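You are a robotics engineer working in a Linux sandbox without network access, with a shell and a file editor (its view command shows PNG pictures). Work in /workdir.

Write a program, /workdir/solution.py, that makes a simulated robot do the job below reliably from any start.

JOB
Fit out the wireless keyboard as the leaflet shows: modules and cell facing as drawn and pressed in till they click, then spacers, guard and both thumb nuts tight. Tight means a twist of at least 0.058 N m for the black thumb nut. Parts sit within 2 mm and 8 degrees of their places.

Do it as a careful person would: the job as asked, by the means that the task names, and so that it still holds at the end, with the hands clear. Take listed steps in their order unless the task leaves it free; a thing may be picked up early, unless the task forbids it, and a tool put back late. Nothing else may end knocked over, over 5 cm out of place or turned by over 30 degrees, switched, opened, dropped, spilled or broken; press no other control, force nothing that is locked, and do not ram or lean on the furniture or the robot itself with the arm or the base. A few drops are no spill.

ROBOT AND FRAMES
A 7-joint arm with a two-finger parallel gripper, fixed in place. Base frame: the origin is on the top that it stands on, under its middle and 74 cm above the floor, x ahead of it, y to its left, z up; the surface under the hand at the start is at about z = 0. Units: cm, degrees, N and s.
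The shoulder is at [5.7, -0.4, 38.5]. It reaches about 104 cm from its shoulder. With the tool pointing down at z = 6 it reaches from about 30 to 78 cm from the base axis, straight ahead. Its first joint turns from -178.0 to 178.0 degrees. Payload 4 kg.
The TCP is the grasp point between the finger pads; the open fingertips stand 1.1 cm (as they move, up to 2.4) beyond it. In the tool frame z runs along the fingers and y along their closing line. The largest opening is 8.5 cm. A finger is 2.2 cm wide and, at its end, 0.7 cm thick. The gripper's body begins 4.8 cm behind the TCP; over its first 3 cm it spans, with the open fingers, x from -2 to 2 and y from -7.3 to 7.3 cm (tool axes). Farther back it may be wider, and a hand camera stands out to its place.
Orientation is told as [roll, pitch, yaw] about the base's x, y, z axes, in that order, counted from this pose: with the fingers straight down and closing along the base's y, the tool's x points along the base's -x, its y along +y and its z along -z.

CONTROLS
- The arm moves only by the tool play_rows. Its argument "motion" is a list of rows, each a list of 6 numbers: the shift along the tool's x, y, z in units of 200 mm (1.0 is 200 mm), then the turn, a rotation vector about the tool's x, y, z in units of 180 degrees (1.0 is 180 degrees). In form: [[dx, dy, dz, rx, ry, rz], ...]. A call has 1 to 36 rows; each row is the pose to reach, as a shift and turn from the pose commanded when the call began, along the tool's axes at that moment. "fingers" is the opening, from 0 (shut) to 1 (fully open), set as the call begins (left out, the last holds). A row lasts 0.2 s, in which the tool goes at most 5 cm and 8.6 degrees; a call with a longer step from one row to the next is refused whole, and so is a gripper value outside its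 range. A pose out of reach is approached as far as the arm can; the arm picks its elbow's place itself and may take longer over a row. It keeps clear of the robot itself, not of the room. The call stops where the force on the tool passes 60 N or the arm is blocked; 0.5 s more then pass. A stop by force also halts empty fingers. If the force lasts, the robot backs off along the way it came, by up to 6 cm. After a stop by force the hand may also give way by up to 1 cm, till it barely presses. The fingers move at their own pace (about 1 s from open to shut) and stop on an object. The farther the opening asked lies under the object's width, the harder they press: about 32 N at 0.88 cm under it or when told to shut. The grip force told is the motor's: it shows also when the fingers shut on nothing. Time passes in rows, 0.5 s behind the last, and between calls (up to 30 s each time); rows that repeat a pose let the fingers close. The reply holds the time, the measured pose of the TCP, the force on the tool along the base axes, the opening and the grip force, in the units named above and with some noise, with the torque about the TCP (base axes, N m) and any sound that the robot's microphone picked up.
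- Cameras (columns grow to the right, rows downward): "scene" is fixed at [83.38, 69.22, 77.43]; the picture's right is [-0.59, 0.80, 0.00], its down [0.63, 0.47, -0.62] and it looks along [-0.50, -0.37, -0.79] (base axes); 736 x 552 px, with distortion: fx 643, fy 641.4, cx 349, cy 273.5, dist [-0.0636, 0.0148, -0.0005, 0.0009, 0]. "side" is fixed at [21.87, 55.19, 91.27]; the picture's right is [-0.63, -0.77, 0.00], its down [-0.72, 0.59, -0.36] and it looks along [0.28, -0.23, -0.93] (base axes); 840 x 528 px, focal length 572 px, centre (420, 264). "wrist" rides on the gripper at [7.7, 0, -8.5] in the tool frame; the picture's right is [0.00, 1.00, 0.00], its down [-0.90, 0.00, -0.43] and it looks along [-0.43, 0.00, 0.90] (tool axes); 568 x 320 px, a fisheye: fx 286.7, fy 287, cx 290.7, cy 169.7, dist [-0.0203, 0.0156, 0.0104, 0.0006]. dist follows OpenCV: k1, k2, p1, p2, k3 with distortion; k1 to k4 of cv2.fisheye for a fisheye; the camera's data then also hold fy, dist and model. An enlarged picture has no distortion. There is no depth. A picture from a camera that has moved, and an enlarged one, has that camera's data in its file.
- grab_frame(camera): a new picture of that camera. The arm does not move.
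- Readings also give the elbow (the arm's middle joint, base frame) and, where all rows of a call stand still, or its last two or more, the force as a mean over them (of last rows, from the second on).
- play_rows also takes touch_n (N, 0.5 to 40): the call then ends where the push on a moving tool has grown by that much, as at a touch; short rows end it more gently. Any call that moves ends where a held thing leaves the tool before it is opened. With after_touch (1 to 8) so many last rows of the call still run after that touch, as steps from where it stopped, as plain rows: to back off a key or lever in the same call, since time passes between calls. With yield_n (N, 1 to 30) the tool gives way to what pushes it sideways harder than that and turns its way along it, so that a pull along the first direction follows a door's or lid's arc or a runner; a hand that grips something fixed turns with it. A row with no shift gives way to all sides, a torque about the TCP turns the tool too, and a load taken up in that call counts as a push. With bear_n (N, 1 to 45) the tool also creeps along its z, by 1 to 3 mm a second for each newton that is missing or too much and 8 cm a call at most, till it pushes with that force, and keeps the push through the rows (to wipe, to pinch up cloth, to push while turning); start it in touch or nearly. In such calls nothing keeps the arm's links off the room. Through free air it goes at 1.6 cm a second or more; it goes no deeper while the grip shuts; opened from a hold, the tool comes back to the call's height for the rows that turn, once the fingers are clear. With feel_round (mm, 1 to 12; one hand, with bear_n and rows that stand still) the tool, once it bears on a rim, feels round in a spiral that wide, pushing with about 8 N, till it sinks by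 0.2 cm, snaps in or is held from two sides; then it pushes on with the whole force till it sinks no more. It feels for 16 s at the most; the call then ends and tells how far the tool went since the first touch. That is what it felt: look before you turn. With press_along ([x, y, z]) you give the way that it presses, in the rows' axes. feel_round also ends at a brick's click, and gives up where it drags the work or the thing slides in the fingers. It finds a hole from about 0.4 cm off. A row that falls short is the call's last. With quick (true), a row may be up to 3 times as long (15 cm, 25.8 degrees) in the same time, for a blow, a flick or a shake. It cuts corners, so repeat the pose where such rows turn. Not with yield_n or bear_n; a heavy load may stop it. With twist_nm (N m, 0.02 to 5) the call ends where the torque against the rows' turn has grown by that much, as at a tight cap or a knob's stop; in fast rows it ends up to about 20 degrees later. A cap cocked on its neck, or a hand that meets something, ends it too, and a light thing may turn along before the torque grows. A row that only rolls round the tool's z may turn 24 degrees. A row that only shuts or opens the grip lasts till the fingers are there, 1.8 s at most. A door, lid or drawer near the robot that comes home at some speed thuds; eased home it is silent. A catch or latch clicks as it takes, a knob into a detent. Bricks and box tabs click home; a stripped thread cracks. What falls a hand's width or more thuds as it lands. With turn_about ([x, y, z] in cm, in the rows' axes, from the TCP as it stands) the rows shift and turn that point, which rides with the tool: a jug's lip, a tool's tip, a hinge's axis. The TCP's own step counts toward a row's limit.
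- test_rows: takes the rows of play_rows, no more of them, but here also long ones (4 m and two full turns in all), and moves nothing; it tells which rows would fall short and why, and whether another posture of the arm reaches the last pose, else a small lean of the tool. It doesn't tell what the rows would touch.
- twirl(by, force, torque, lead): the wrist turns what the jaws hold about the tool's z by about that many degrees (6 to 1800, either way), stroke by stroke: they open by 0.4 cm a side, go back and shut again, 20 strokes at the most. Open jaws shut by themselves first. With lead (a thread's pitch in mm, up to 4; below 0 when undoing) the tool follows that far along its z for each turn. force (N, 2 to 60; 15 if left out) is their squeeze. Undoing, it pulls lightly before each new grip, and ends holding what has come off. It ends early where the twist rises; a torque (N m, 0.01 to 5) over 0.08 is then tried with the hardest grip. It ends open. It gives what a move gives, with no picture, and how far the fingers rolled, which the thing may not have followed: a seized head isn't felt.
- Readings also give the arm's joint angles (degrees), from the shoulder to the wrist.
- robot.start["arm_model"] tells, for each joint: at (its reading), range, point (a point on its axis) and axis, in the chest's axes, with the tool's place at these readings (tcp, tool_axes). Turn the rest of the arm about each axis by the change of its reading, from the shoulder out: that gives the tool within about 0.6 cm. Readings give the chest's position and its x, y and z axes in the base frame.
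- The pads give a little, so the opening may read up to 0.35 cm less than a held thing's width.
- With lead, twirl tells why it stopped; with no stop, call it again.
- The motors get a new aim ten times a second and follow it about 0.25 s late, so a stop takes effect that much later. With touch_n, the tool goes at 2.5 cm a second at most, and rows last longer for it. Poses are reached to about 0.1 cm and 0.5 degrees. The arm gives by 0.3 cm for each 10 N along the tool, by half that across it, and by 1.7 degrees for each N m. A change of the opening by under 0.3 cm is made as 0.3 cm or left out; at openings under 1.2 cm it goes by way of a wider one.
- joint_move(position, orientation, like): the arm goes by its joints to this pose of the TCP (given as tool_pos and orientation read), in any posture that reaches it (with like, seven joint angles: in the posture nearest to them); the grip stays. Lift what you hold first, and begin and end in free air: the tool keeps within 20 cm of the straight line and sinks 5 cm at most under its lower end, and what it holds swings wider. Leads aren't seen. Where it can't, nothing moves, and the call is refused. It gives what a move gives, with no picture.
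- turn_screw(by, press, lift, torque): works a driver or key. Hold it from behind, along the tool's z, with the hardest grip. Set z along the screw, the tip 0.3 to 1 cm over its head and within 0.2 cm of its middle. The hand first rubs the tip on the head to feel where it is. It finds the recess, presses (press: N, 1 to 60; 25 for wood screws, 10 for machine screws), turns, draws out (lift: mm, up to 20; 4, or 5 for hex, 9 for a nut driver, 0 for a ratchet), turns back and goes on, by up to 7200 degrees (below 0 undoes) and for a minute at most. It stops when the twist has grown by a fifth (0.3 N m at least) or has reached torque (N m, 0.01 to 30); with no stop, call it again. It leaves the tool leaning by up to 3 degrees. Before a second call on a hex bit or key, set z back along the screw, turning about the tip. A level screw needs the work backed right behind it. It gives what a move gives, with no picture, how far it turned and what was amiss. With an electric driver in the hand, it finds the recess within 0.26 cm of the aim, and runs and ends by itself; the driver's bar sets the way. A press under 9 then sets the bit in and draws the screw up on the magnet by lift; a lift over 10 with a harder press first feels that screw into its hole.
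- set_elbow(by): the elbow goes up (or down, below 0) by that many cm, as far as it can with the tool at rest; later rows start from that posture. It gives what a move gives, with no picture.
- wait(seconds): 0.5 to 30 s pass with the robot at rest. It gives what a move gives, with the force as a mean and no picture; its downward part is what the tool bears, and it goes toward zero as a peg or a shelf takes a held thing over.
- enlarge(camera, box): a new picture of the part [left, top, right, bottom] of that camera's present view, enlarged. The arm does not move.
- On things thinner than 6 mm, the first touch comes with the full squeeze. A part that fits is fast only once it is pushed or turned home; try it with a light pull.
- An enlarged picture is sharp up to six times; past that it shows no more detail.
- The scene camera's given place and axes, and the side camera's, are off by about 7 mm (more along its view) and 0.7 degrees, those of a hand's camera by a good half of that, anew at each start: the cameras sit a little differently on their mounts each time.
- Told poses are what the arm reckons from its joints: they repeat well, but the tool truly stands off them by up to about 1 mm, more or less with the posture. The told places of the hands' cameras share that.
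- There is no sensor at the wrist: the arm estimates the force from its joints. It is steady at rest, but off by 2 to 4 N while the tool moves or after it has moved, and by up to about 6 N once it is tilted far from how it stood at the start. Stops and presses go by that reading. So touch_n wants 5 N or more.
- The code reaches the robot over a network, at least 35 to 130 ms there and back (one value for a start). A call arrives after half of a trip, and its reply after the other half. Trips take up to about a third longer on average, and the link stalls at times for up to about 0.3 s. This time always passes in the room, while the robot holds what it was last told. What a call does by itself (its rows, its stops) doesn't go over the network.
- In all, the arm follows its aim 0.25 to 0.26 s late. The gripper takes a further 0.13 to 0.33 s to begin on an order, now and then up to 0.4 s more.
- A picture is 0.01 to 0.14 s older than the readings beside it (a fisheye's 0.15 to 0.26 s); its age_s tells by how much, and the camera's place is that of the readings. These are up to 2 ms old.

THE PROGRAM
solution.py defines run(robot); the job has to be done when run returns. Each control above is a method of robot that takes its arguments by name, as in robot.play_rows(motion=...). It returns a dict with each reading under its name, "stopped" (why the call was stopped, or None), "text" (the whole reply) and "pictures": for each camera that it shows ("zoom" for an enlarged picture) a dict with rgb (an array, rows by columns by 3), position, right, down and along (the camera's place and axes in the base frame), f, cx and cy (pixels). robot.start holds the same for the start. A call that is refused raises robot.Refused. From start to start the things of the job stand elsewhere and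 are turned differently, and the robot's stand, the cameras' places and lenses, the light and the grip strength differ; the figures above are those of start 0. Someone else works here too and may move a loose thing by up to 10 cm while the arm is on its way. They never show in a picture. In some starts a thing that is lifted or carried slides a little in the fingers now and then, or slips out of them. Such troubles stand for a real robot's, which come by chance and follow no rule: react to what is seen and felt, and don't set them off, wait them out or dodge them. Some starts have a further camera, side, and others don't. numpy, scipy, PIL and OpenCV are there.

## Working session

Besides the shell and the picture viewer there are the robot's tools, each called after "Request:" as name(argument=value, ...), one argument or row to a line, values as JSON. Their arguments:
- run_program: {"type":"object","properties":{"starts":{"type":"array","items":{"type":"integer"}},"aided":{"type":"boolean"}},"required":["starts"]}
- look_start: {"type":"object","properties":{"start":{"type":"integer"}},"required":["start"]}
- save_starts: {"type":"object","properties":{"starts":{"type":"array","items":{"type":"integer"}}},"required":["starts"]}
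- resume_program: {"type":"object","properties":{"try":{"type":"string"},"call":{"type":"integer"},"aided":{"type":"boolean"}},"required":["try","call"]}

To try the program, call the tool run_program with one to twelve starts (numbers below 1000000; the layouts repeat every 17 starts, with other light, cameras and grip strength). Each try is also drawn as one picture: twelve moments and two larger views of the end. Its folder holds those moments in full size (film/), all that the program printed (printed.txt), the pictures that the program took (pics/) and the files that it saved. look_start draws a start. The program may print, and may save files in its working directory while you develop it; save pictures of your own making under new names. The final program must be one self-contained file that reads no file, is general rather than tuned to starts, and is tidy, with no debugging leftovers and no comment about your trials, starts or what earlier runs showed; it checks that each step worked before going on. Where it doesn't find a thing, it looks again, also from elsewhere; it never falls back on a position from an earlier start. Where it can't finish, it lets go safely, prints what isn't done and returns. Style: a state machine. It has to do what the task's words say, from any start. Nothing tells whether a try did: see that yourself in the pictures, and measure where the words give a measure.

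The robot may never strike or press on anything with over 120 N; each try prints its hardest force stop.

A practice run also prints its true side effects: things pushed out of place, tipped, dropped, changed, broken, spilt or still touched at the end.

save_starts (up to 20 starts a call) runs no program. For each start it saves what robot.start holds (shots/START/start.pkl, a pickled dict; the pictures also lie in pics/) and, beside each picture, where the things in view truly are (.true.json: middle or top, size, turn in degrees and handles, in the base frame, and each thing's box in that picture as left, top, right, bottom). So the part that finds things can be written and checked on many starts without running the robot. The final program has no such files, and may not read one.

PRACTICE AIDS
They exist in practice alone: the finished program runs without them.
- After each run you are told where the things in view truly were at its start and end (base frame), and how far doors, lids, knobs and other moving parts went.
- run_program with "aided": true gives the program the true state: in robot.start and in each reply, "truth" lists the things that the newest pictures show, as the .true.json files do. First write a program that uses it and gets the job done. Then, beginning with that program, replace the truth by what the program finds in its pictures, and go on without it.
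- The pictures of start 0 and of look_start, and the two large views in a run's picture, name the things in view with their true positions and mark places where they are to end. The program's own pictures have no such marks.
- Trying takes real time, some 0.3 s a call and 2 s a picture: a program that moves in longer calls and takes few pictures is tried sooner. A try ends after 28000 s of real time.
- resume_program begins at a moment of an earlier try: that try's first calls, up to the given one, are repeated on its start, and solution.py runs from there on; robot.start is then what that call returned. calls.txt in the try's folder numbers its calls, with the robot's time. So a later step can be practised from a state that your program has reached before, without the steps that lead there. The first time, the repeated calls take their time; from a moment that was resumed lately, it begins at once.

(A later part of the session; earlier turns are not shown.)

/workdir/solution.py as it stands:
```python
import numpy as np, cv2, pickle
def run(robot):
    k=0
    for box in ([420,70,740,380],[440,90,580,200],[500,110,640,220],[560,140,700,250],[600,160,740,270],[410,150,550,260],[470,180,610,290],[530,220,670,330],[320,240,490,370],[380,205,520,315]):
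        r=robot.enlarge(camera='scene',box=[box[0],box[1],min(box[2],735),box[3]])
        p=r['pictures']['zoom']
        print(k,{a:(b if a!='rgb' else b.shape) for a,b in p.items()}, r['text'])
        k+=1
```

View /workdir/v/a.png

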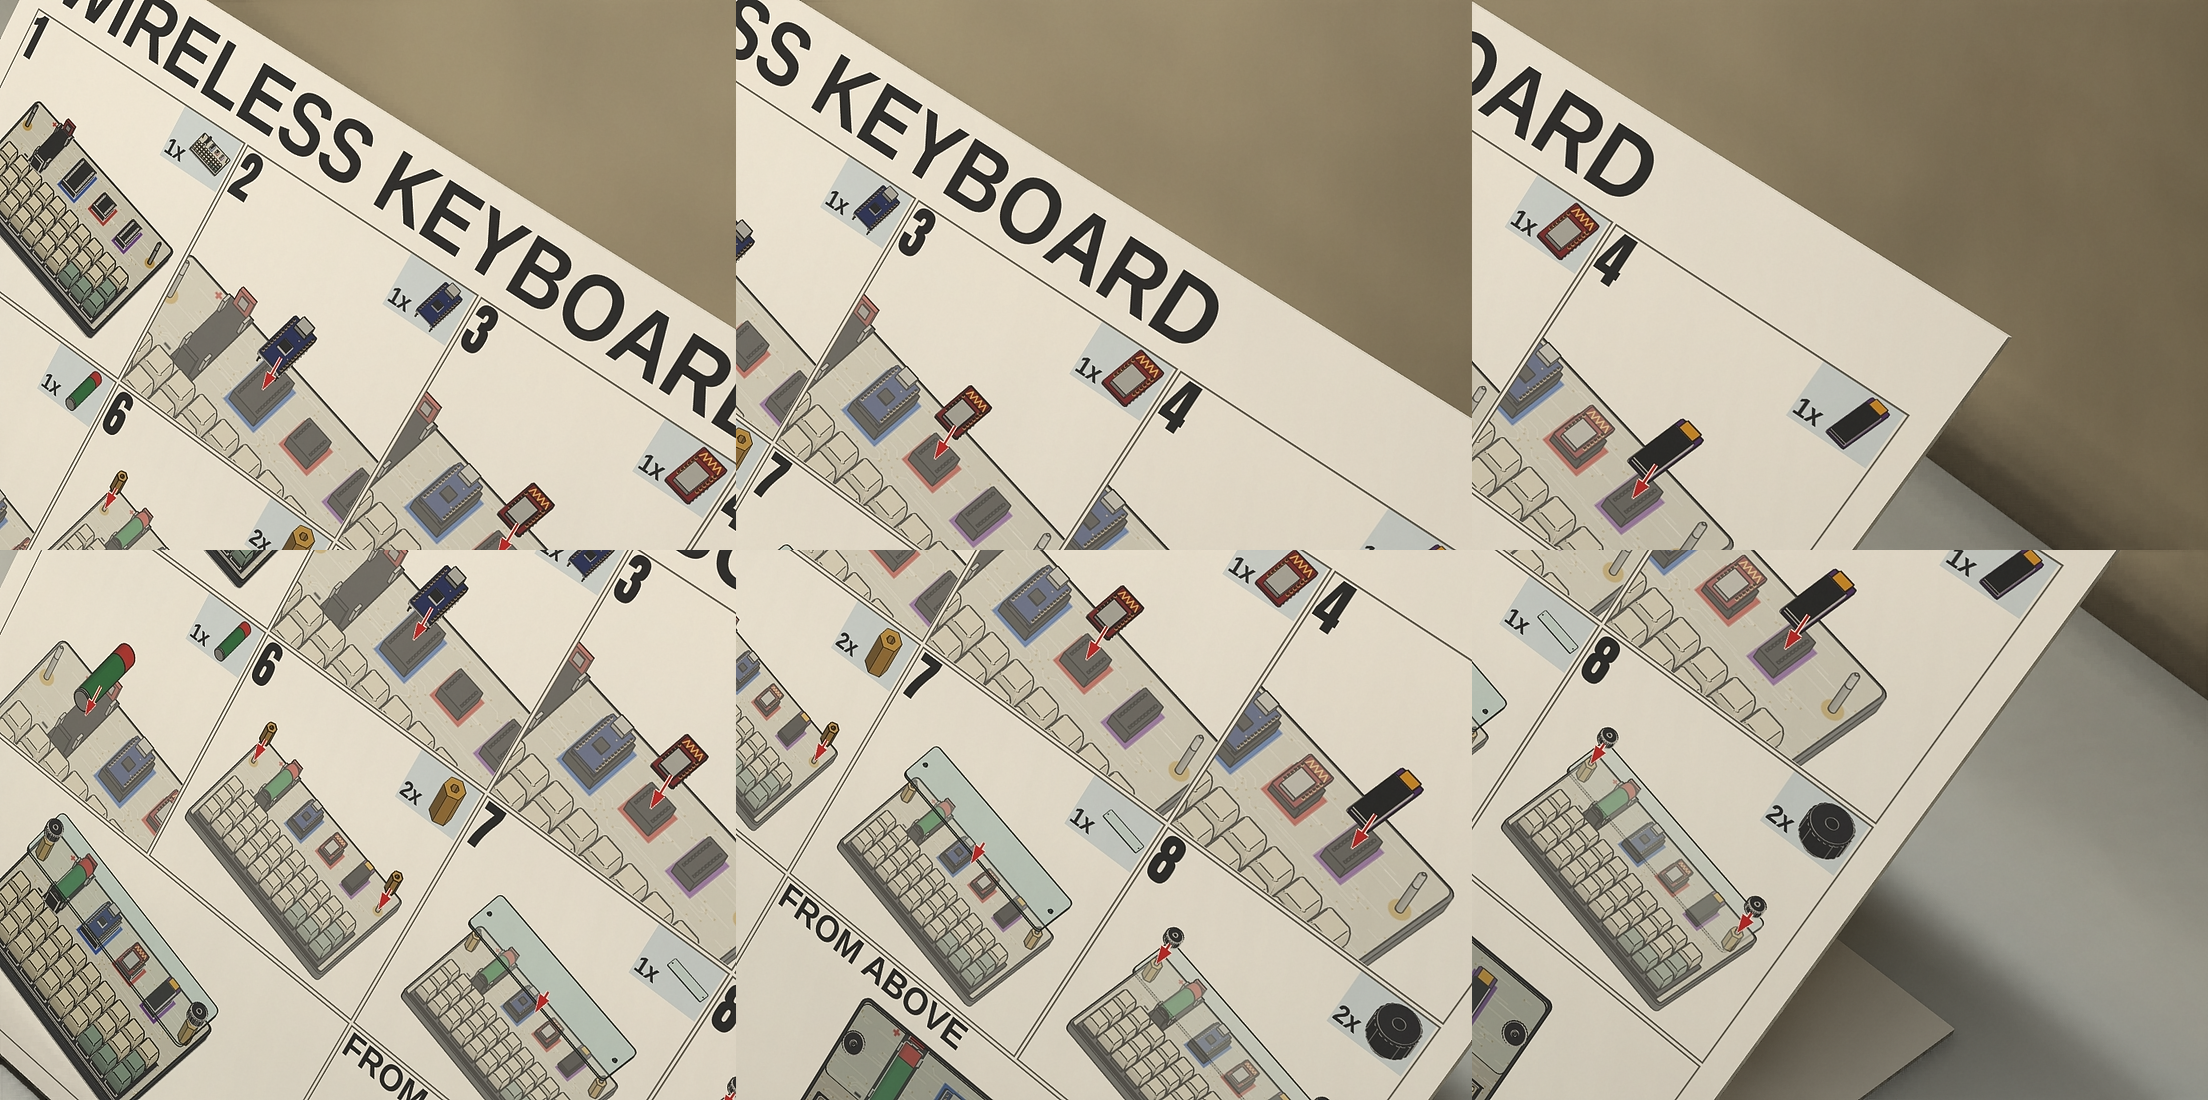

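View /workdir/runs/003_start3/film.png

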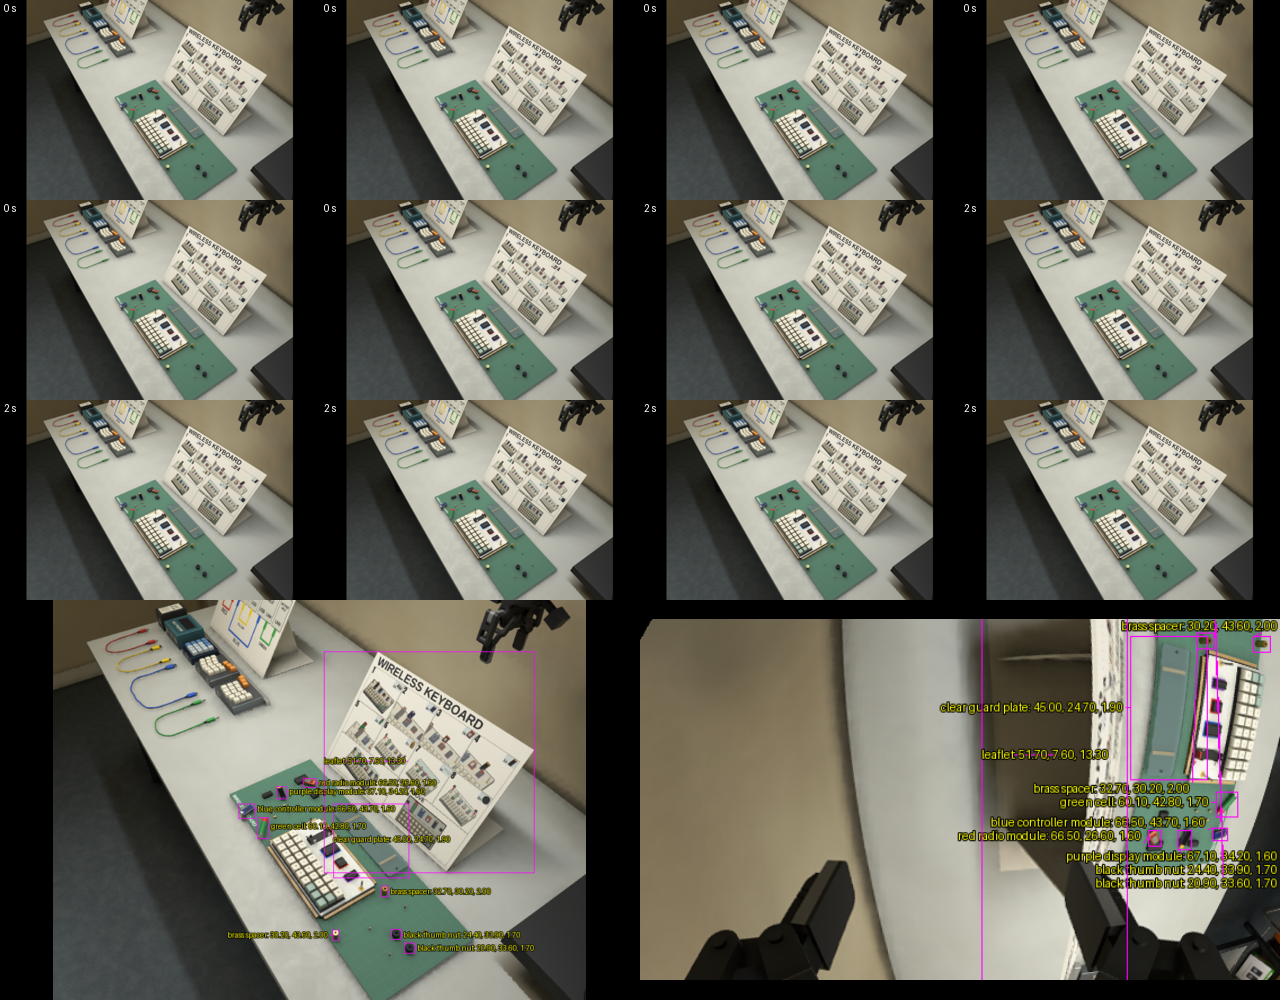

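```bash
cd /workdir; mkdir -p dev; cat > dev/base.py <<'EOF'
import numpy as np, cv2, pickle, time
from scipy.spatial.transform import Rotation as Rot
np.set_printoptions(precision=3, suppress=True, linewidth=200)
R0=np.diag([-1.,1.,-1.])
def rpy(o): return Rot.from_euler('xyz',o,degrees=True).as_matrix()@R0
def down(yaw): return rpy([0,0,yaw])
def rv(v): return Rot.from_rotvec(np.radians(v)).as_matrix()
def rvec(R): return np.degrees(Rot.from_matrix(R).as_rotvec())
class Arm:
    def __init__(s,robot):
        s.r=robot; s.note(robot.start); s.cp=s.p.copy(); s.cR=s.R.copy()
    def note(s,r):
        if 'tool_pos' in r:
            s.p=np.array(r['tool_pos']); s.R=rpy(r['orientation']); s.last=r
        return r
    def go(s,p,R=None,step=3.0,turn=8.0,hold=0,**kw):
        p=np.array(p,float); R=s.cR if R is None else R
        while True:
            d=s.cR.T@(p-s.cp); w=rvec(s.cR.T@R)
            n=int(max(1,np.ceil(np.linalg.norm(d)/step),np.ceil(np.linalg.norm(w)/turn)))
            m=min(n,36-hold)
            rows=[list(d*(i+1)/n/20)+list(w*(i+1)/n/180) for i in range(m)]
            rows+=rows[-1:]*hold
            r=s.note(s.r.play_rows(motion=[[float(x) for x in q] for q in rows],**kw))
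            if r['stopped']:
                s.cp=s.p.copy(); s.cR=s.R.copy(); return r
            s.cp=s.cp+s.cR@d*m/n; s.cR=s.cR@rv(w*m/n)
            if m==n: return r
    def show(s,tag=''):
        r=s.last
        print(tag,'t',r['t'],'p',s.p,'err',s.p-s.cp,'rot',rvec(s.R@s.cR.T),'F',r['force'],'T',r['ft_torque'],'op',r['opening'],r['grasp_force'],'q',r['joint angles'],r['stopped'])
def truth(r,name): return [t for t in (r['truth']['things'] if isinstance(r['truth'],dict) else r['truth']) if name in t['name']]
EOF
cat > dev/e1.py <<'EOF'
def run(robot):
    a=Arm(robot); print(robot.start['truth'])
    t0=time.time()
    r=a.go([a.p[0],a.p[1],38]); print(r.keys(), r['pictures'].keys(), r['text'], time.time()-t0)
    r=a.go([45,36,38],down(-90)); a.show()
    r=a.go([45,36,15],down(-90)); a.show()
    r=robot.grab_frame(camera='wrist'); print(r.keys(), r['text'])
    r=robot.enlarge(camera='wrist',box=[100,40,468,280]); print(r['text'],{k:v for k,v in r['pictures']['zoom'].items() if k!='rgb'})
    for x in (52,48,43,38):
        r=a.go([x,34,9],down(-90)); a.show()
        r=robot.enlarge(camera='wrist',box=[190,100,390,220]); print(r['text'],r['pictures']['zoom']['rgb'].shape,time.time()-t0)
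    for nm in ('blue','red','purple','green cell','brass','black'):
        c=truth(robot.start,nm)[0]['centre']
        r=a.go([c[0],c[1],c[2]+7.6],down(-90)); a.show(nm)
        r=robot.enlarge(camera='wrist',box=[230,130,350,210]); print(r['text'],r['pictures']['zoom']['rgb'].shape,time.time()-t0)
EOF
cat dev/base.py dev/e1.py > solution.py
```

```text
(no output)
```

Request:
run_program(
  starts=[3],
  aided=true,
)

```text
start 3: the program ran to its end; ended at 23 s after 25 calls; force stops 0; side effects: none; picture: runs/004_start3/film.png
truly, at the start (base frame, cm): clear guard plate middle [45.0, 24.7, 1.9], turned 180.0 degrees; brass spacer middle [30.2, 43.6, 2.0], turned -84.0 degrees; brass spacer middle [32.7, 30.2, 2.0], turned 75.0 degrees; blue controller module middle [66.5, 43.7, 1.6], turned 13.0 degrees; red radio module middle [66.5, 26.6, 1.6], turned 127.0 degrees; purple display module middle [67.1, 34.2, 1.6], turned -102.0 degrees; green cell middle [60.1, 42.8, 1.7], turned -130.0 degrees; black thumb nut middle [24.4, 33.9, 1.7], turned -14.0 degrees; black thumb nut middle [20.9, 33.6, 1.7], turned 41.0 degrees; leaflet middle [51.7, 7.6, 13.3], turned -176.0 degrees
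truly, at the end (base frame, cm): clear guard plate middle [45.0, 24.7, 1.9], turned 180.0 degrees; brass spacer middle [30.2, 43.6, 2.0], turned -84.0 degrees; brass spacer middle [32.7, 30.2, 2.0], turned 75.0 degrees; blue controller module middle [66.5, 43.7, 1.6], turned 13.0 degrees; red radio module middle [66.5, 26.6, 1.6], turned 127.0 degrees; purple display module middle [67.1, 34.2, 1.6], turned -102.0 degrees; green cell middle [60.1, 42.8, 1.7], turned -130.0 degrees; black thumb nut middle [24.4, 33.9, 1.7], turned -14.0 degrees; black thumb nut middle [20.9, 33.6, 1.7], turned 41.0 degrees; leaflet middle [52.8, -7.3, 13.3], turned -156.0 degrees
 own (568, 568, 3) 4.8614020347595215
 t 8.7 p [46.5  11.31 12.67] err [ -1.5  -22.69   3.67] rot [ 0.223 -0.238 49.3  ] F [0.7, 0.7, 0.8] T [-0.09, 0.1, 0.03] op 8.53 0.0 q [60.9, 86.2, 98.9, 113.4, -83.3, 96.8, -167.6] None
2.66 times; it has an f, cx and cy of its own (568, 568, 3) 6.040012836456299
 t 9.9 p [43.23  7.52 12.73] err [  0.23 -26.48   3.73] rot [ 0.129 -0.281 49.3  ] F [-0.7, 0.3, 1.5] T [0.07, -0.02, 0.1] op 8.53 0.5 q [58.9, 85.0, 99.1, 121.1, -81.3, 95.3, -157.6] None
2.66 times; it has an f, cx and cy of its own (568, 568, 3) 7.240654230117798
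 t 11.1 p [39.98  3.75 12.67] err [  1.98 -30.25   3.67] rot [ 0.172 -0.375 49.3  ] F [1.1, 0.4, 1.3] T [0.04, 0.29, 0.02] op 8.53 0.1 q [55.2, 84.4, 99.8, 128.2, -79.8, 94.3, -146.9] None
2.66 times; it has an f, cx and cy of its own (568, 568, 3) 8.948698043823242
blue t 13.5 p [45.08 16.66 12.74] err [-21.42 -27.04   3.54] rot [ 0.043 -0.094 49.3  ] F [-0.4, -1.0, 2.1] T [0.2, -0.05, 0.12] op 8.53 0.1 q [66.1, 96.7, 110.1, 112.3, -88.9, 111.1, -175.5] None
4.62 times; it has an f, cx and cy of its own (568, 568, 3) 10.712382316589355
red t 15.5 p [58.14  5.54 12.76] err [ -8.36 -21.06   3.56] rot [ 0.231 -0.008 49.3  ] F [-2.6, 0.5, 1.5] T [-0.08, -0.41, 0.03] op 8.53 0.0 q [44.1, 87.3, 98.4, 91.2, -87.2, 98.5, -173.2] None
4.62 times; it has an f, cx and cy of its own (568, 568, 3) 12.236602306365967
purple t 16.9 p [52.7  11.01 12.72] err [-14.4  -23.19   3.52] rot [-0.101 -0.274 49.3  ] F [0.2, -1.6, 1.9] T [0.38, 0.03, 0.02] op 8.53 0.1 q [54.9, 87.6, 99.2, 101.4, -86.0, 98.4, -173.8] None
4.62 times; it has an f, cx and cy of its own (568, 568, 3) 13.691325426101685
green cell t 18.5 p [41.56 11.24 12.83] err [-18.54 -31.56   3.53] rot [-0.058 -0.367 49.4  ] F [0.8, -0.2, 0.8] T [0.06, 0.08, -0.05] op 8.53 0.0 q [65.0, 87.9, 102.3, 122.5, -82.0, 99.1, -162.3] None
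4.62 times; it has an f, cx and cy of its own (568, 568, 3) 14.824777364730835
brass t 21.2 p [30.64 -1.09 13.01] err [  0.44 -44.69   3.41] rot [ 0.043 -0.094 49.3  ] F [-0.1, 0.4, 1.2] T [-0.09, -0.11, 0.11] op 8.53 0.0 q [44.0, 95.2, 116.7, 145.0, -70.6, 109.4, -117.6] None
4.62 times; it has an f, cx and cy of its own (568, 568, 3) 16.353447437286377
black t 22.9 p [ 34.21 -11.8   12.68] err [  9.81 -45.7    3.38] rot [ 0.274 -0.101 49.3  ] F [-0.6, 0.3, 0.8] T [-0.05, 0.0, -0.02] op 8.53 0.1 q [26.8, 85.7, 102.6, 134.4, -78.0, 96.3, -111.9] None
4.62 times; it has an f, cx and cy of its own (568, 568, 3) 17.768079042434692
```

```bash
cd /workdir; head -c 5000 runs/004_start3/printed.txt
```

```text
[{'name': 'clear guard plate', 'centre': [45.0, 24.7, 1.9], 'size': [20.4, 5.4, 0.3], 'yaw': 180.0, 'tilt': 0, 'foot_top_z': [1.7, 2.0]}, {'name': 'brass spacer', 'centre': [30.2, 43.6, 2.0], 'size': [1.2, 1.0, 2.0], 'yaw': -84.0, 'tilt': 0, 'foot_top_z': [1.0, 3.0]}, {'name': 'brass spacer', 'centre': [32.7, 30.2, 2.0], 'size': [1.2, 1.0, 2.0], 'yaw': 75.0, 'tilt': 0, 'foot_top_z': [1.0, 3.0]}, {'name': 'blue controller module', 'centre': [66.5, 43.7, 1.6], 'size': [1.8, 3.4, 1.3], 'yaw': 13.0, 'tilt': 0, 'foot_top_z': [1.0, 2.3]}, {'name': 'red radio module', 'centre': [66.5, 26.6, 1.6], 'size': [1.6, 2.8, 1.2], 'yaw': 127.0, 'tilt': 0, 'foot_top_z': [1.0, 2.2]}, {'name': 'purple display module', 'centre': [67.1, 34.2, 1.6], 'size': [1.4, 3.8, 1.2], 'yaw': -102.0, 'tilt': 0, 'foot_top_z': [1.0, 2.2]}, {'name': 'green cell', 'centre': [60.1, 42.8, 1.7], 'size': [1.4, 5.0, 1.4], 'yaw': -130.0, 'tilt': 0, 'foot_top_z': [1.0, 2.4]}, {'name': 'black thumb nut', 'centre': [24.4, 33.9, 1.7], 'size': [1.6, 1.6, 1.3], 'yaw': -14.0, 'tilt': 0, 'foot_top_z': [1.0, 2.3]}, {'name':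 'black thumb nut', 'centre': [20.9, 33.6, 1.7], 'size': [1.6, 1.6, 1.3], 'yaw': 41.0, 'tilt': 0, 'foot_top_z': [1.0, 2.3]}, {'name': 'leaflet', 'centre': [51.7, 7.6, 13.3], 'size': [42.0, 19.3, 26.5], 'yaw': -176.0, 'tilt': 0, 'foot_top_z': [0.0, 26.5]}]
dict_keys(['stopped', 'text', 't', 'tool_pos', 'orientation', 'force', 'ft_torque', 'opening', 'grasp_force', 'joint angles', 'elbow', "joints allow a turn about the tool's z of", 'chest position', 'chest axes', 'truth', 'pictures']) dict_keys([]) t: 1.3
tool_pos: [48.46, -6.3, 38.01]
orientation: [0.0, 0.0, 0.1]
force: [0.6, 0.6, 0.5]
ft_torque: [-0.1, 0.07, -0.06]
opening: 8.53
grasp_force: 0.1
joint angles: [27.6, 22.7, 52.2, 91.1, -18.3, 75.3, -152.8]
elbow: [21.1, 7.01, 77.1]
joints allow a turn about the tool's z of: [60.0, -360.0]
chest position: [0.01, 0.02, 38.47]
chest axes: [[1.0, 0.0, 0.0], [0.0, 1.0, 0.0], [0.0, 0.0, 1.0]] 0.40540146827697754
 t 3.7 p [46.85 12.92 37.99] err [  1.85 -23.08  -0.01] rot [-0.238 -0.223 49.4  ] F [-0.1, -0.4, 1.8] T [0.07, -0.13, 0.09] op 8.53 0.0 q [59.9, 66.3, 121.2, 91.7, -62.2, 117.3, -175.2] None
 t 6.0 p [46.83 12.84 14.93] err [  1.83 -23.16  -0.07] rot [ 0.043 -0.094 49.4  ] F [-0.1, 0.4, 2.6] T [0.14, -0.05, 0.15] op 8.53 0.1 q [62.6, 82.6, 99.3, 111.1, -79.8, 96.0, -171.0] None
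dict_keys(['stopped', 'text', 'taken', 'truth', 'pictures']) taken
1.20 times; it has an f, cx and cy of its own {'position': array([41.  , 17.8 , 23.39]), 'right': array([0.652, 0.758, 0.004]), 'down': array([ 0.684, -0.591,  0.429]), 'along': array([ 0.328, -0.277, -0.903]), 'f': 345.2, 'cx': 298.0, 'cy': 301.2, 'age_s': 0.202}
 t 7.5 p [49.2  14.3  12.68] err [ -2.8  -19.7    3.68] rot [-0.051 -0.137 49.4  ] F [-1.0, 0.4, 2.3] T [-0.02, -0.31, 0.1] op 8.53 0.1 q [60.9, 91.8, 104.3, 106.3, -87.8, 104.2, -175.2] None
2.66 times; it has an f, cx and cy of its own (568, 568, 3) 4.8614020347595215
 t 8.7 p [46.5  11.31 12.67] err [ -1.5  -22.69   3.67] rot [ 0.223 -0.238 49.3  ] F [0.7, 0.7, 0.8] T [-0.09, 0.1, 0.03] op 8.53 0.0 q [60.9, 86.2, 98.9, 113.4, -83.3, 96.8, -167.6] None
2.66 times; it has an f, cx and cy of its own (568, 568, 3) 6.040012836456299
 t 9.9 p [43.23  7.52 12.73] err [  0.23 -26.48   3.73] rot [ 0.129 -0.281 49.3  ] F [-0.7, 0.3, 1.5] T [0.07, -0.02, 0.1] op 8.53 0.5 q [58.9, 85.0, 99.1, 121.1, -81.3, 95.3, -157.6] None
2.66 times; it has an f, cx and cy of its own (568, 568, 3) 7.240654230117798
 t 11.1 p [39.98  3.75 12.67] err [  1.98 -30.25   3.67] rot [ 0.172 -0.375 49.3  ] F [1.1, 0.4, 1.3] T [0.04, 0.29, 0.02] op 8.53 0.1 q [55.2, 84.4, 99.8, 128.2, -79.8, 94.3, -146.9] None
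2.66 times; it has an f, cx and cy of its own (568, 568, 3) 8.948698043823242
blue t 13.5 p [45.08 16.66 12.74] err [-21.42 -27.04   3.54] rot [ 0.043 -0.094 49.3  ] F [-0.4, -1.0, 2.1] T [0.2, -0.05, 0.12] op 8.53 0.1 q [66.1, 96.7, 110.1, 112.3, -88.9, 111.1, -175.5] None
4.62 times; it has an f, cx and cy of its own (568, 568, 3) 10.712382316589355
red t 15.5 p [58.14  5.54 12.76] err [ -8.36 -21.06   3.56] rot [ 0.231 -0.008 49.3  ] F [-2.6, 0.5, 1.5] T [-0.08, -0.41, 0.03] op 8.53 0.0 q [44.1, 87.3, 98.4, 91.2, -87.2, 98.5, -173.2] None
4.62 times; it has an f, cx and cy of its own (568, 568, 3) 12.236602306365967
purple t 16.9 p [52.7  11.01 12.72] err [-14.4  -23.19   3.52] rot [-0.101 -0.274 49.3  ] F [0.2, -1.6, 1.9] T [0.38, 0.03, 0.02] op 8.53 0.1 q [54.9, 87.6, 99.2, 101.4, -86.0, 98.4, -173.8] None
4.62 times; it has an f, cx and cy of its own (568, 568, 3) 13.691325426101685
green cell t 18.5 p [41.56 11.24 12.83] err [-18.54 -31.56   3.53] rot [-0.058 -0.367 49.4  ] F [0.8, -0.2, 0.8] T [0.06, 0.08, -0.05] op 8.53 0.0 q [65.0, 87.9, 102.3, 122.5, -82.0, 99.1, -162.3] None
4.62 times; it has an f, cx and cy of its own (568, 568, 3) 14.824777364730835
brass t 21.2 p [30.64 -1.09 13.01] err [  0.44 -44.69   3.41] rot [ 0.043 -0.094 49.3  ] F [-0.1, 0.4, 
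```

```bash
cd /workdir; cat > dev/base.py <<'EOF'
import numpy as np, cv2, pickle, time
from scipy.spatial.transform import Rotation as Rot
np.set_printoptions(precision=3, suppress=True, linewidth=200)
R0=np.diag([-1.,1.,-1.])
def rpy(o): return Rot.from_euler('xyz',o,degrees=True).as_matrix()@R0
def to_rpy(R): return [float(x) for x in Rot.from_matrix(R@R0).as_euler('xyz',degrees=True)]
def down(yaw): return rpy([0,0,yaw])
def rv(v): return cv2.Rodrigues(np.radians(np.asarray(v,float)))[0]
def rvec(R): return np.degrees(Rot.from_matrix(R).as_rotvec())
def wrap(a): return (a+180)%360-180
class Kin:
    def __init__(s,start):
        m=start['arm_model']; c=np.array(start['chest position'])
        s.at=np.array(m['at']); s.lo,s.hi=np.array(m['range']).T
        s.pt=np.array(m['point'])+c; s.ax=np.array(m['axis']); s.ax/=np.linalg.norm(s.ax,axis=1)[:,None]
        s.tcp=np.array(m['tcp'])+c; s.R=np.array(m['tool_axes']).T
    def fk(s,q):
        R=np.eye(3); t=np.zeros(3); P=[];A=[]
        for i in range(7):
            P.append(R@s.pt[i]+t); A.append(R@s.ax[i])
            Q=rv(s.ax[i]*(q[i]-s.at[i])); t=t+R@(s.pt[i]-Q@s.pt[i]); R=R@Q
        return R@s.tcp+t,R@s.R,np.array(P),np.array(A)
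    def ik(s,p,R,q=None,pull=0.3):
        if q is None:
            w=p-R[:,2]*31; az=np.degrees(np.arctan2(w[1],w[0]-6))
            yaw=np.degrees(np.arctan2(-R[0,1],R[1,1]))
            q=[az,35,0,90,0,55,wrap(180-az+yaw)]
        q=np.array(q,float)
        for it in range(60):
            tp,tR,P,A=s.fk(q)
            e=np.r_[p-tp,np.radians(rvec(R@tR.T))*30]
            J=np.vstack([np.cross(A,tp-P).T,A.T*30])
            Ji=J.T@np.linalg.inv(J@J.T+0.5*np.eye(6))
            z=np.zeros(7); z[2]=-np.radians(q[2])*pull*(it<40)
            d=np.degrees(Ji@e+(np.eye(7)-Ji@J)@z)
            q+=d*min(1,20/max(np.abs(d).max(),1e-9))
            if np.abs(d).max()<0.02: break
        q=wrap(q)
        return q,np.linalg.norm(e)
class Arm:
    def __init__(s,robot):
        s.r=robot; s.note(robot.start)
        if 'arm_model' in robot.start: s.k=Kin(robot.start)
        s.cp=s.p.copy(); s.cR=s.R.copy()
    def note(s,r):
        if 'tool_pos' in r:
            s.p=np.array(r['tool_pos']); s.R=rpy(r['orientation']); s.last=r; s.q=np.array(r['joint angles'])
            ex=[l for l in r['text'].split('\n') if l.split(':')[0] not in ('t','tool_pos','orientation','force','ft_torque','opening','grasp_force','joint angles','elbow','chest position','chest axes',"joints allow a turn about the tool's z of")]
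            if ex: print('   TEXT',ex)
        return r
    def rel(s,d,w=(0,0,0),step=3.0,turn=8.0,hold=0,**kw):
        d=np.array(d,float); w=np.array(w,float)
        n=int(max(1,np.ceil(np.linalg.norm(d)/step),np.ceil(np.linalg.norm(w)/turn)))
        n=min(n,36-hold)
        rows=[list(d*(i+1)/n/20)+list(w*(i+1)/n/180) for i in range(n)]
        rows+=rows[-1:]*hold
        return s.note(s.r.play_rows(motion=[[float(x) for x in q] for q in rows],**kw))
    def go(s,p,R=None,**kw):
        p=np.array(p,float); R=s.cR if R is None else R
        s.cp=p; s.cR=R
        return s.rel(s.R.T@(p-s.p),rvec(s.R.T@R),**kw)
    def jump(s,p,R):
        p=np.array(p,float); q,e=s.k.ik(p,R); s.cp=p; s.cR=R
        print('   jump',q,e)
        return s.note(s.r.joint_move(position=[float(x) for x in p],orientation=to_rpy(R),like=[float(x) for x in q]))
    def show(s,tag=''):
        r=s.last
        print(tag,'t',r['t'],'p',s.p,'err',s.p-s.cp,'rot',rvec(s.R@s.cR.T),'F',r['force'],'T',r['ft_torque'],'op',r['opening'],r['grasp_force'],'q',r['joint angles'],r['stopped'])
def truth(r,name): return [t for t in r['truth'] if name in t['name']]
EOF
cat > dev/e1.py <<'EOF'
def run(robot):
    a=Arm(robot)
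    r=a.go([a.p[0],a.p[1],38])
    r=a.jump([45,36,38],down(-90)); a.show()
    r=a.go([45,36,15],down(-90)); a.show()
    r=robot.grab_frame(camera='wrist')
    r=robot.enlarge(camera='wrist',box=[130,10,450,310])
    for x in (52,48,43,38):
        r=a.go([x,34,9],down(-90)); a.show()
        r=robot.enlarge(camera='wrist',box=[220,100,360,240])
    for nm in ('blue','red','purple','green cell','brass','black'):
        c=truth(robot.start,nm)[0]['centre']
        r=a.go([c[0],c[1],c[2]+7.6],down(-90)); a.show(nm)
        r=robot.enlarge(camera='wrist',box=[240,120,340,220]); print(r['text'])
EOF
cat dev/base.py dev/e1.py > solution.py
```

```text
(no output)
```

Request:
run_program(
  starts=[3],
  aided=true,
)

```text
start 3: the program ran to its end; ended at 34 s after 25 calls; force stops 0; side effects: none; picture: runs/005_start3/film.png
truly, at the start (base frame, cm): clear guard plate middle [45.0, 24.7, 1.9], turned 180.0 degrees; brass spacer middle [30.2, 43.6, 2.0], turned -84.0 degrees; brass spacer middle [32.7, 30.2, 2.0], turned 75.0 degrees; blue controller module middle [66.5, 43.7, 1.6], turned 13.0 degrees; red radio module middle [66.5, 26.6, 1.6], turned 127.0 degrees; purple display module middle [67.1, 34.2, 1.6], turned -102.0 degrees; green cell middle [60.1, 42.8, 1.7], turned -130.0 degrees; black thumb nut middle [24.4, 33.9, 1.7], turned -14.0 degrees; black thumb nut middle [20.9, 33.6, 1.7], turned 41.0 degrees; leaflet middle [51.7, 7.6, 13.3], turned -176.0 degrees
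truly, at the end (base frame, cm): clear guard plate middle [45.0, 24.7, 1.9], turned 180.0 degrees; brass spacer middle [30.2, 43.6, 2.0], turned -84.0 degrees; brass spacer middle [32.7, 30.2, 2.0], turned 75.0 degrees; blue controller module middle [66.5, 43.7, 1.6], turned 13.0 degrees; red radio module middle [66.5, 26.6, 1.6], turned 127.0 degrees; purple display module middle [67.1, 34.2, 1.6], turned -102.0 degrees; green cell middle [60.1, 42.8, 1.7], turned -130.0 degrees; black thumb nut middle [24.4, 33.9, 1.7], turned -14.0 degrees; black thumb nut middle [20.9, 33.6, 1.7], turned 41.0 degrees; wireless keyboard middle [45.0, 37.4, 3.0], turned 180.0 degrees; green kit board middle [45.0, 33.2, 1.0], turned 180.0 degrees; leaflet middle [51.7, 7.6, 13.3], turned -176.0 degrees
, -0.1, 0.06] op 8.53 0.0 q [41.5, 31.8, -2.0, 68.0, 1.1, 80.3, 46.5] None
 t 14.4 p [45.03 36.13 15.01] err [0.03 0.13 0.01] rot [0.2   0.001 0.3  ] F [0.6, -0.3, 1.7] T [0.04, 0.07, 0.04] op 8.53 0.1 q [41.6, 46.2, -1.6, 87.4, 1.4, 46.3, 46.6] None
 t 16.2 p [51.99 33.9   8.98] err [-0.01 -0.1  -0.02] rot [ 0.1  0.2 -0.2] F [0.3, -0.2, 1.7] T [0.03, 0.0, 0.03] op 8.53 0.1 q [35.0, 56.0, -2.1, 78.8, 2.1, 45.3, 52.1] None
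 t 17.5 p [47.95 34.01  9.01] err [-0.05  0.01  0.01] rot [-0.199 -0.501  0.301] F [0.8, -0.1, 0.5] T [0.17, 0.2, 0.04] op 8.53 0.0 q [38.2, 52.8, -1.6, 86.9, 2.7, 40.1, 49.1] None
 t 18.7 p [42.99 34.02  9.04] err [-0.01  0.02  0.04] rot [ 0.   0.  -0.3] F [0.2, -1.1, 0.5] T [0.17, 0.1, -0.06] op 8.53 0.0 q [41.4, 49.8, -1.7, 95.0, 2.3, 35.3, 45.3] None
 t 19.9 p [38.08 33.94  9.  ] err [ 0.08 -0.06  0.  ] rot [0. 0. 0.] F [0.7, 0.3, 0.6] T [-0.07, 0.12, 0.07] op 8.53 0.0 q [46.1, 47.2, -0.6, 102.5, 0.9, 30.4, 42.8] None
   TEXT ['out of reach, approached as far as the arm can: row 11 (row 11: joint 4 at its end (1 is at the shoulder); short by 1.1 cm and 0.0 degrees)']
blue t 23.7 p [65.4  43.37  9.04] err [-1.1  -0.33 -0.16] rot [0.3   0.001 0.2  ] F [-0.8, -0.6, 1.2] T [0.13, -0.16, 0.0] op 8.53 0.0 q [36.1, 87.7, 9.3, 2.2, -9.6, 89.9, 54.5] None
5.56 times; it has an f, cx and cy of its own
red t 26.0 p [66.5  26.63  9.25] err [0.   0.03 0.05] rot [-0.1 -0.1 -0.3] F [-1.3, -0.3, 2.3] T [-0.07, -0.21, -0.04] op 8.53 0.0 q [28.6, 66.5, 13.1, 52.9, -13.5, 61.8, 72.8] None
5.56 times; it has an f, cx and cy of its own
purple t 27.4 p [67.03 34.23  9.25] err [-0.07  0.03  0.05] rot [-0.3   -0.2    0.101] F [-0.2, -1.2, 0.4] T [0.16, -0.11, -0.05] op 8.53 0.0 q [32.9, 73.3, 13.3, 36.3, -13.0, 71.3, 65.4] None
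5.56 times; it has an f, cx and cy of its own
green cell t 29.1 p [60.16 42.73  9.35] err [ 0.06 -0.07  0.05] rot [-0.   0.2  0.1] F [-0.6, -1.1, 0.3] T [0.17, -0.17, 0.03] op 8.53 0.1 q [42.5, 71.4, 14.6, 40.8, -14.9, 69.1, 57.8] None
5.56 times; it has an f, cx and cy of its own
brass t 31.9 p [30.15 43.59  9.65] err [-0.05 -0.01  0.05] rot [0.2 0.1 0. ] F [0.7, -0.7, 2.1] T [0.16, 0.04, -0.05] op 8.53 0.0 q [69.3, 49.0, 13.6, 96.5, -17.6, 36.5, 44.1] None
5.56 times; it has an f, cx and cy of its own
black t 33.6 p [24.4  33.91  9.29] err [ 0.    0.01 -0.01] rot [0.3   0.2   0.101] F [-0.7, -1.9, 2.2] T [0.22, -0.05, -0.06] op 8.53 0.0 q [67.5, 41.8, 9.0, 119.1, -18.5, 20.3, 46.8] None
5.56 times; it has an f, cx and cy of its own
```

```bash
cd /workdir; head -c 1000 runs/005_start3/printed.txt; ls runs/005_start3/pics; cat > dev/mont.py <<'EOF'
import sys,cv2,numpy as np,glob
def mont(files,out,cols=3,size=None):
    L=[cv2.imread(f) if isinstance(f,str) else f for f in files]
    if size: L=[cv2.resize(i,(size,int(i.shape[0]*size/i.shape[1])),interpolation=cv2.INTER_AREA) for i in L]
    H=max(i.shape[0] for i in L);W=max(i.shape[1] for i in L)
    rows=(len(L)+cols-1)//cols
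    M=np.zeros((rows*H,cols*W,3),np.uint8)
    for k,i in enumerate(L): M[k//cols*H:k//cols*H+i.shape[0],k%cols*W:k%cols*W+i.shape[1]]=i
    cv2.imwrite(out,M)
if __name__=='__main__':
    run=glob.glob(f'/workdir/runs/{int(sys.argv[1]):03d}_*')[0]
    ids=[]
    for t in sys.argv[2].split(','):
        if '-' in t: a,b=t.split('-'); ids+=list(range(int(a),int(b)+1))
        else: ids.append(int(t))
    fs=[sorted(glob.glob(f'{run}/pics/{i:03d}_*.png'))[0] for i in ids]
    mont(fs,'/workdir/v/a.png',int(sys.argv[3]) if len(sys.argv)>3 else 3,int(sys.argv[4]) if len(sys.argv)>4 else None)
EOF
python3 dev/mont.py 5 1-12 3
```

```text
   jump [42.606 31.658  0.085 68.13  -0.042 80.205 47.473] 4.458183707274376e-06
 t 12.2 p [45.   35.98 37.98] err [ 0.   -0.02 -0.02] rot [-0.1  0.  -0.2] F [-0.9, -1.3, 1.4] T [0.18, -0.1, 0.06] op 8.53 0.0 q [41.5, 31.8, -2.0, 68.0, 1.1, 80.3, 46.5] None
 t 14.4 p [45.03 36.13 15.01] err [0.03 0.13 0.01] rot [0.2   0.001 0.3  ] F [0.6, -0.3, 1.7] T [0.04, 0.07, 0.04] op 8.53 0.1 q [41.6, 46.2, -1.6, 87.4, 1.4, 46.3, 46.6] None
 t 16.2 p [51.99 33.9   8.98] err [-0.01 -0.1  -0.02] rot [ 0.1  0.2 -0.2] F [0.3, -0.2, 1.7] T [0.03, 0.0, 0.03] op 8.53 0.1 q [35.0, 56.0, -2.1, 78.8, 2.1, 45.3, 52.1] None
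 t 17.5 p [47.95 34.01  9.01] err [-0.05  0.01  0.01] rot [-0.199 -0.501  0.301] F [0.8, -0.1, 0.5] T [0.17, 0.2, 0.04] op 8.53 0.0 q [38.2, 52.8, -1.6, 86.9, 2.7, 40.1, 49.1] None
 t 18.7 p [42.99 34.02  9.04] err [-0.01  0.02  0.04] rot [ 0.   0.  -0.3] F [0.2, -1.1, 0.5] T [0.17, 0.1, -0.06] op 8.53 0.0 q [41.4, 49.8, -1.7, 95.0, 2.3, 35.3, 45.3] None
 t 19.9 p [38.08 33.94  9.  ] err 000_scene.json
000_scene.png
000_side.json
000_side.png
000_wrist.json
000_wrist.png
005_wrist.json
005_wrist.png
006_zoom.json
006_zoom.png
008_zoom.json
008_zoom.png
011_zoom.json
011_zoom.png
013_zoom.json
013_zoom.png
015_zoom.json
015_zoom.png
018_zoom.json
018_zoom.png
020_zoom.json
020_zoom.png
022_zoom.json
022_zoom.png
025_zoom.json
025_zoom.png
027_zoom.json
027_zoom.png
029_zoom.json
029_zoom.pngTraceback (most recent call last):
  File "/workdir/dev/mont.py", line 16, in <module>
    fs=[sorted(glob.glob(f'{run}/pics/{i:03d}_*.png'))[0] for i in ids]
        ~~~~~~~~~~~~~~~~~~~~~~~~~~~~~~~~~~~~~~~~~~~~~~^^^
IndexError: list index out of range
```

View /workdir/v/a.png

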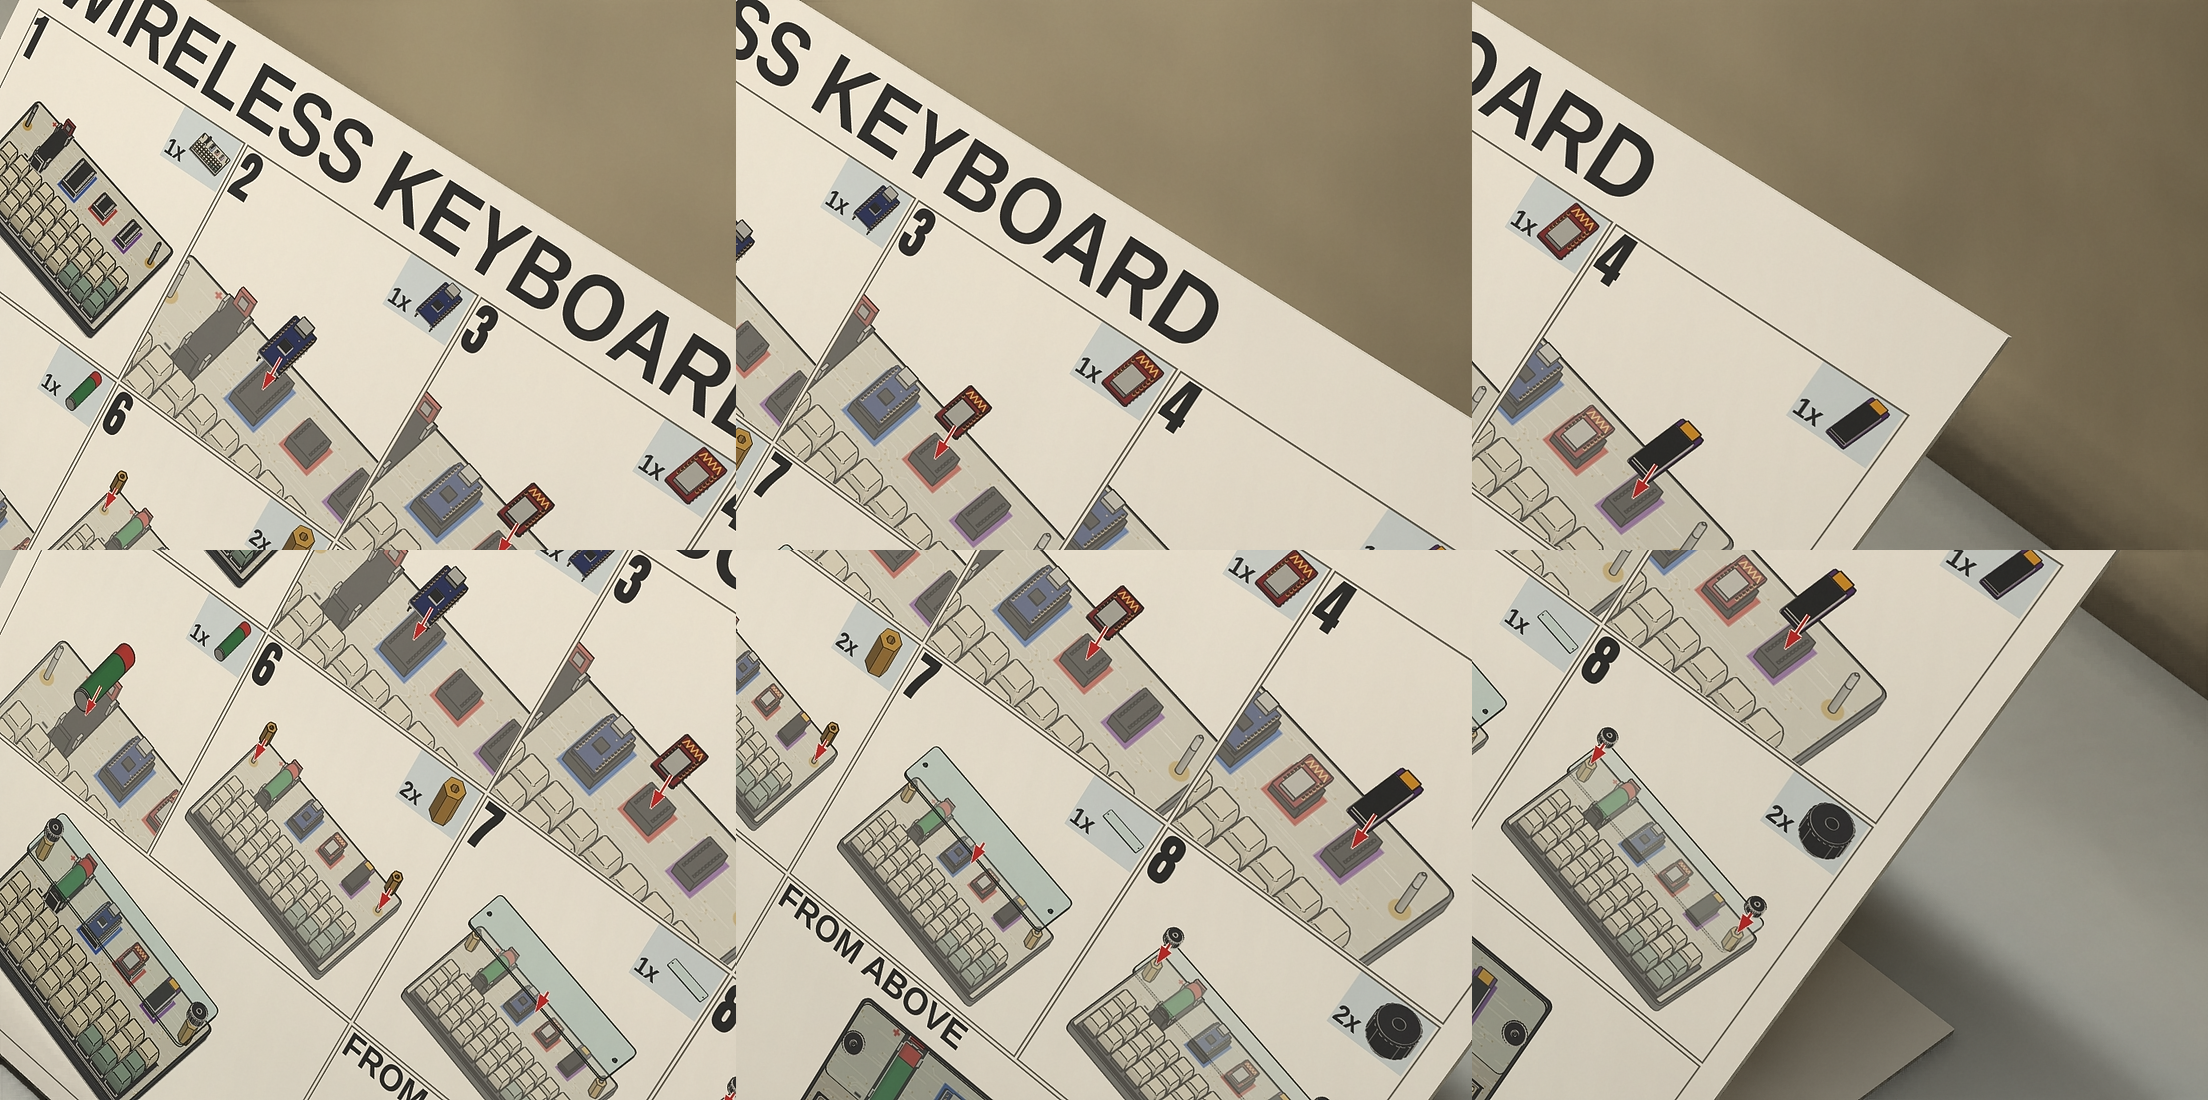

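```bash
cd /workdir; python3 - <<'EOF'
import re
s=open('dev/mont.py').read()
s=s.replace("fs=[sorted(glob.glob(f'{run}/pics/{i:03d}_*.png'))[0] for i in ids]","al=sorted([f for f in glob.glob(f'{run}/pics/*.png') if '/000_' not in f],key=lambda f:int(f.split('/')[-1].split('_')[0])); fs=[al[i] for i in ids if i<len(al)]")
open('dev/mont.py','w').write(s)
EOF
python3 dev/mont.py 5 0-11 3
```

```text
(no output)
```

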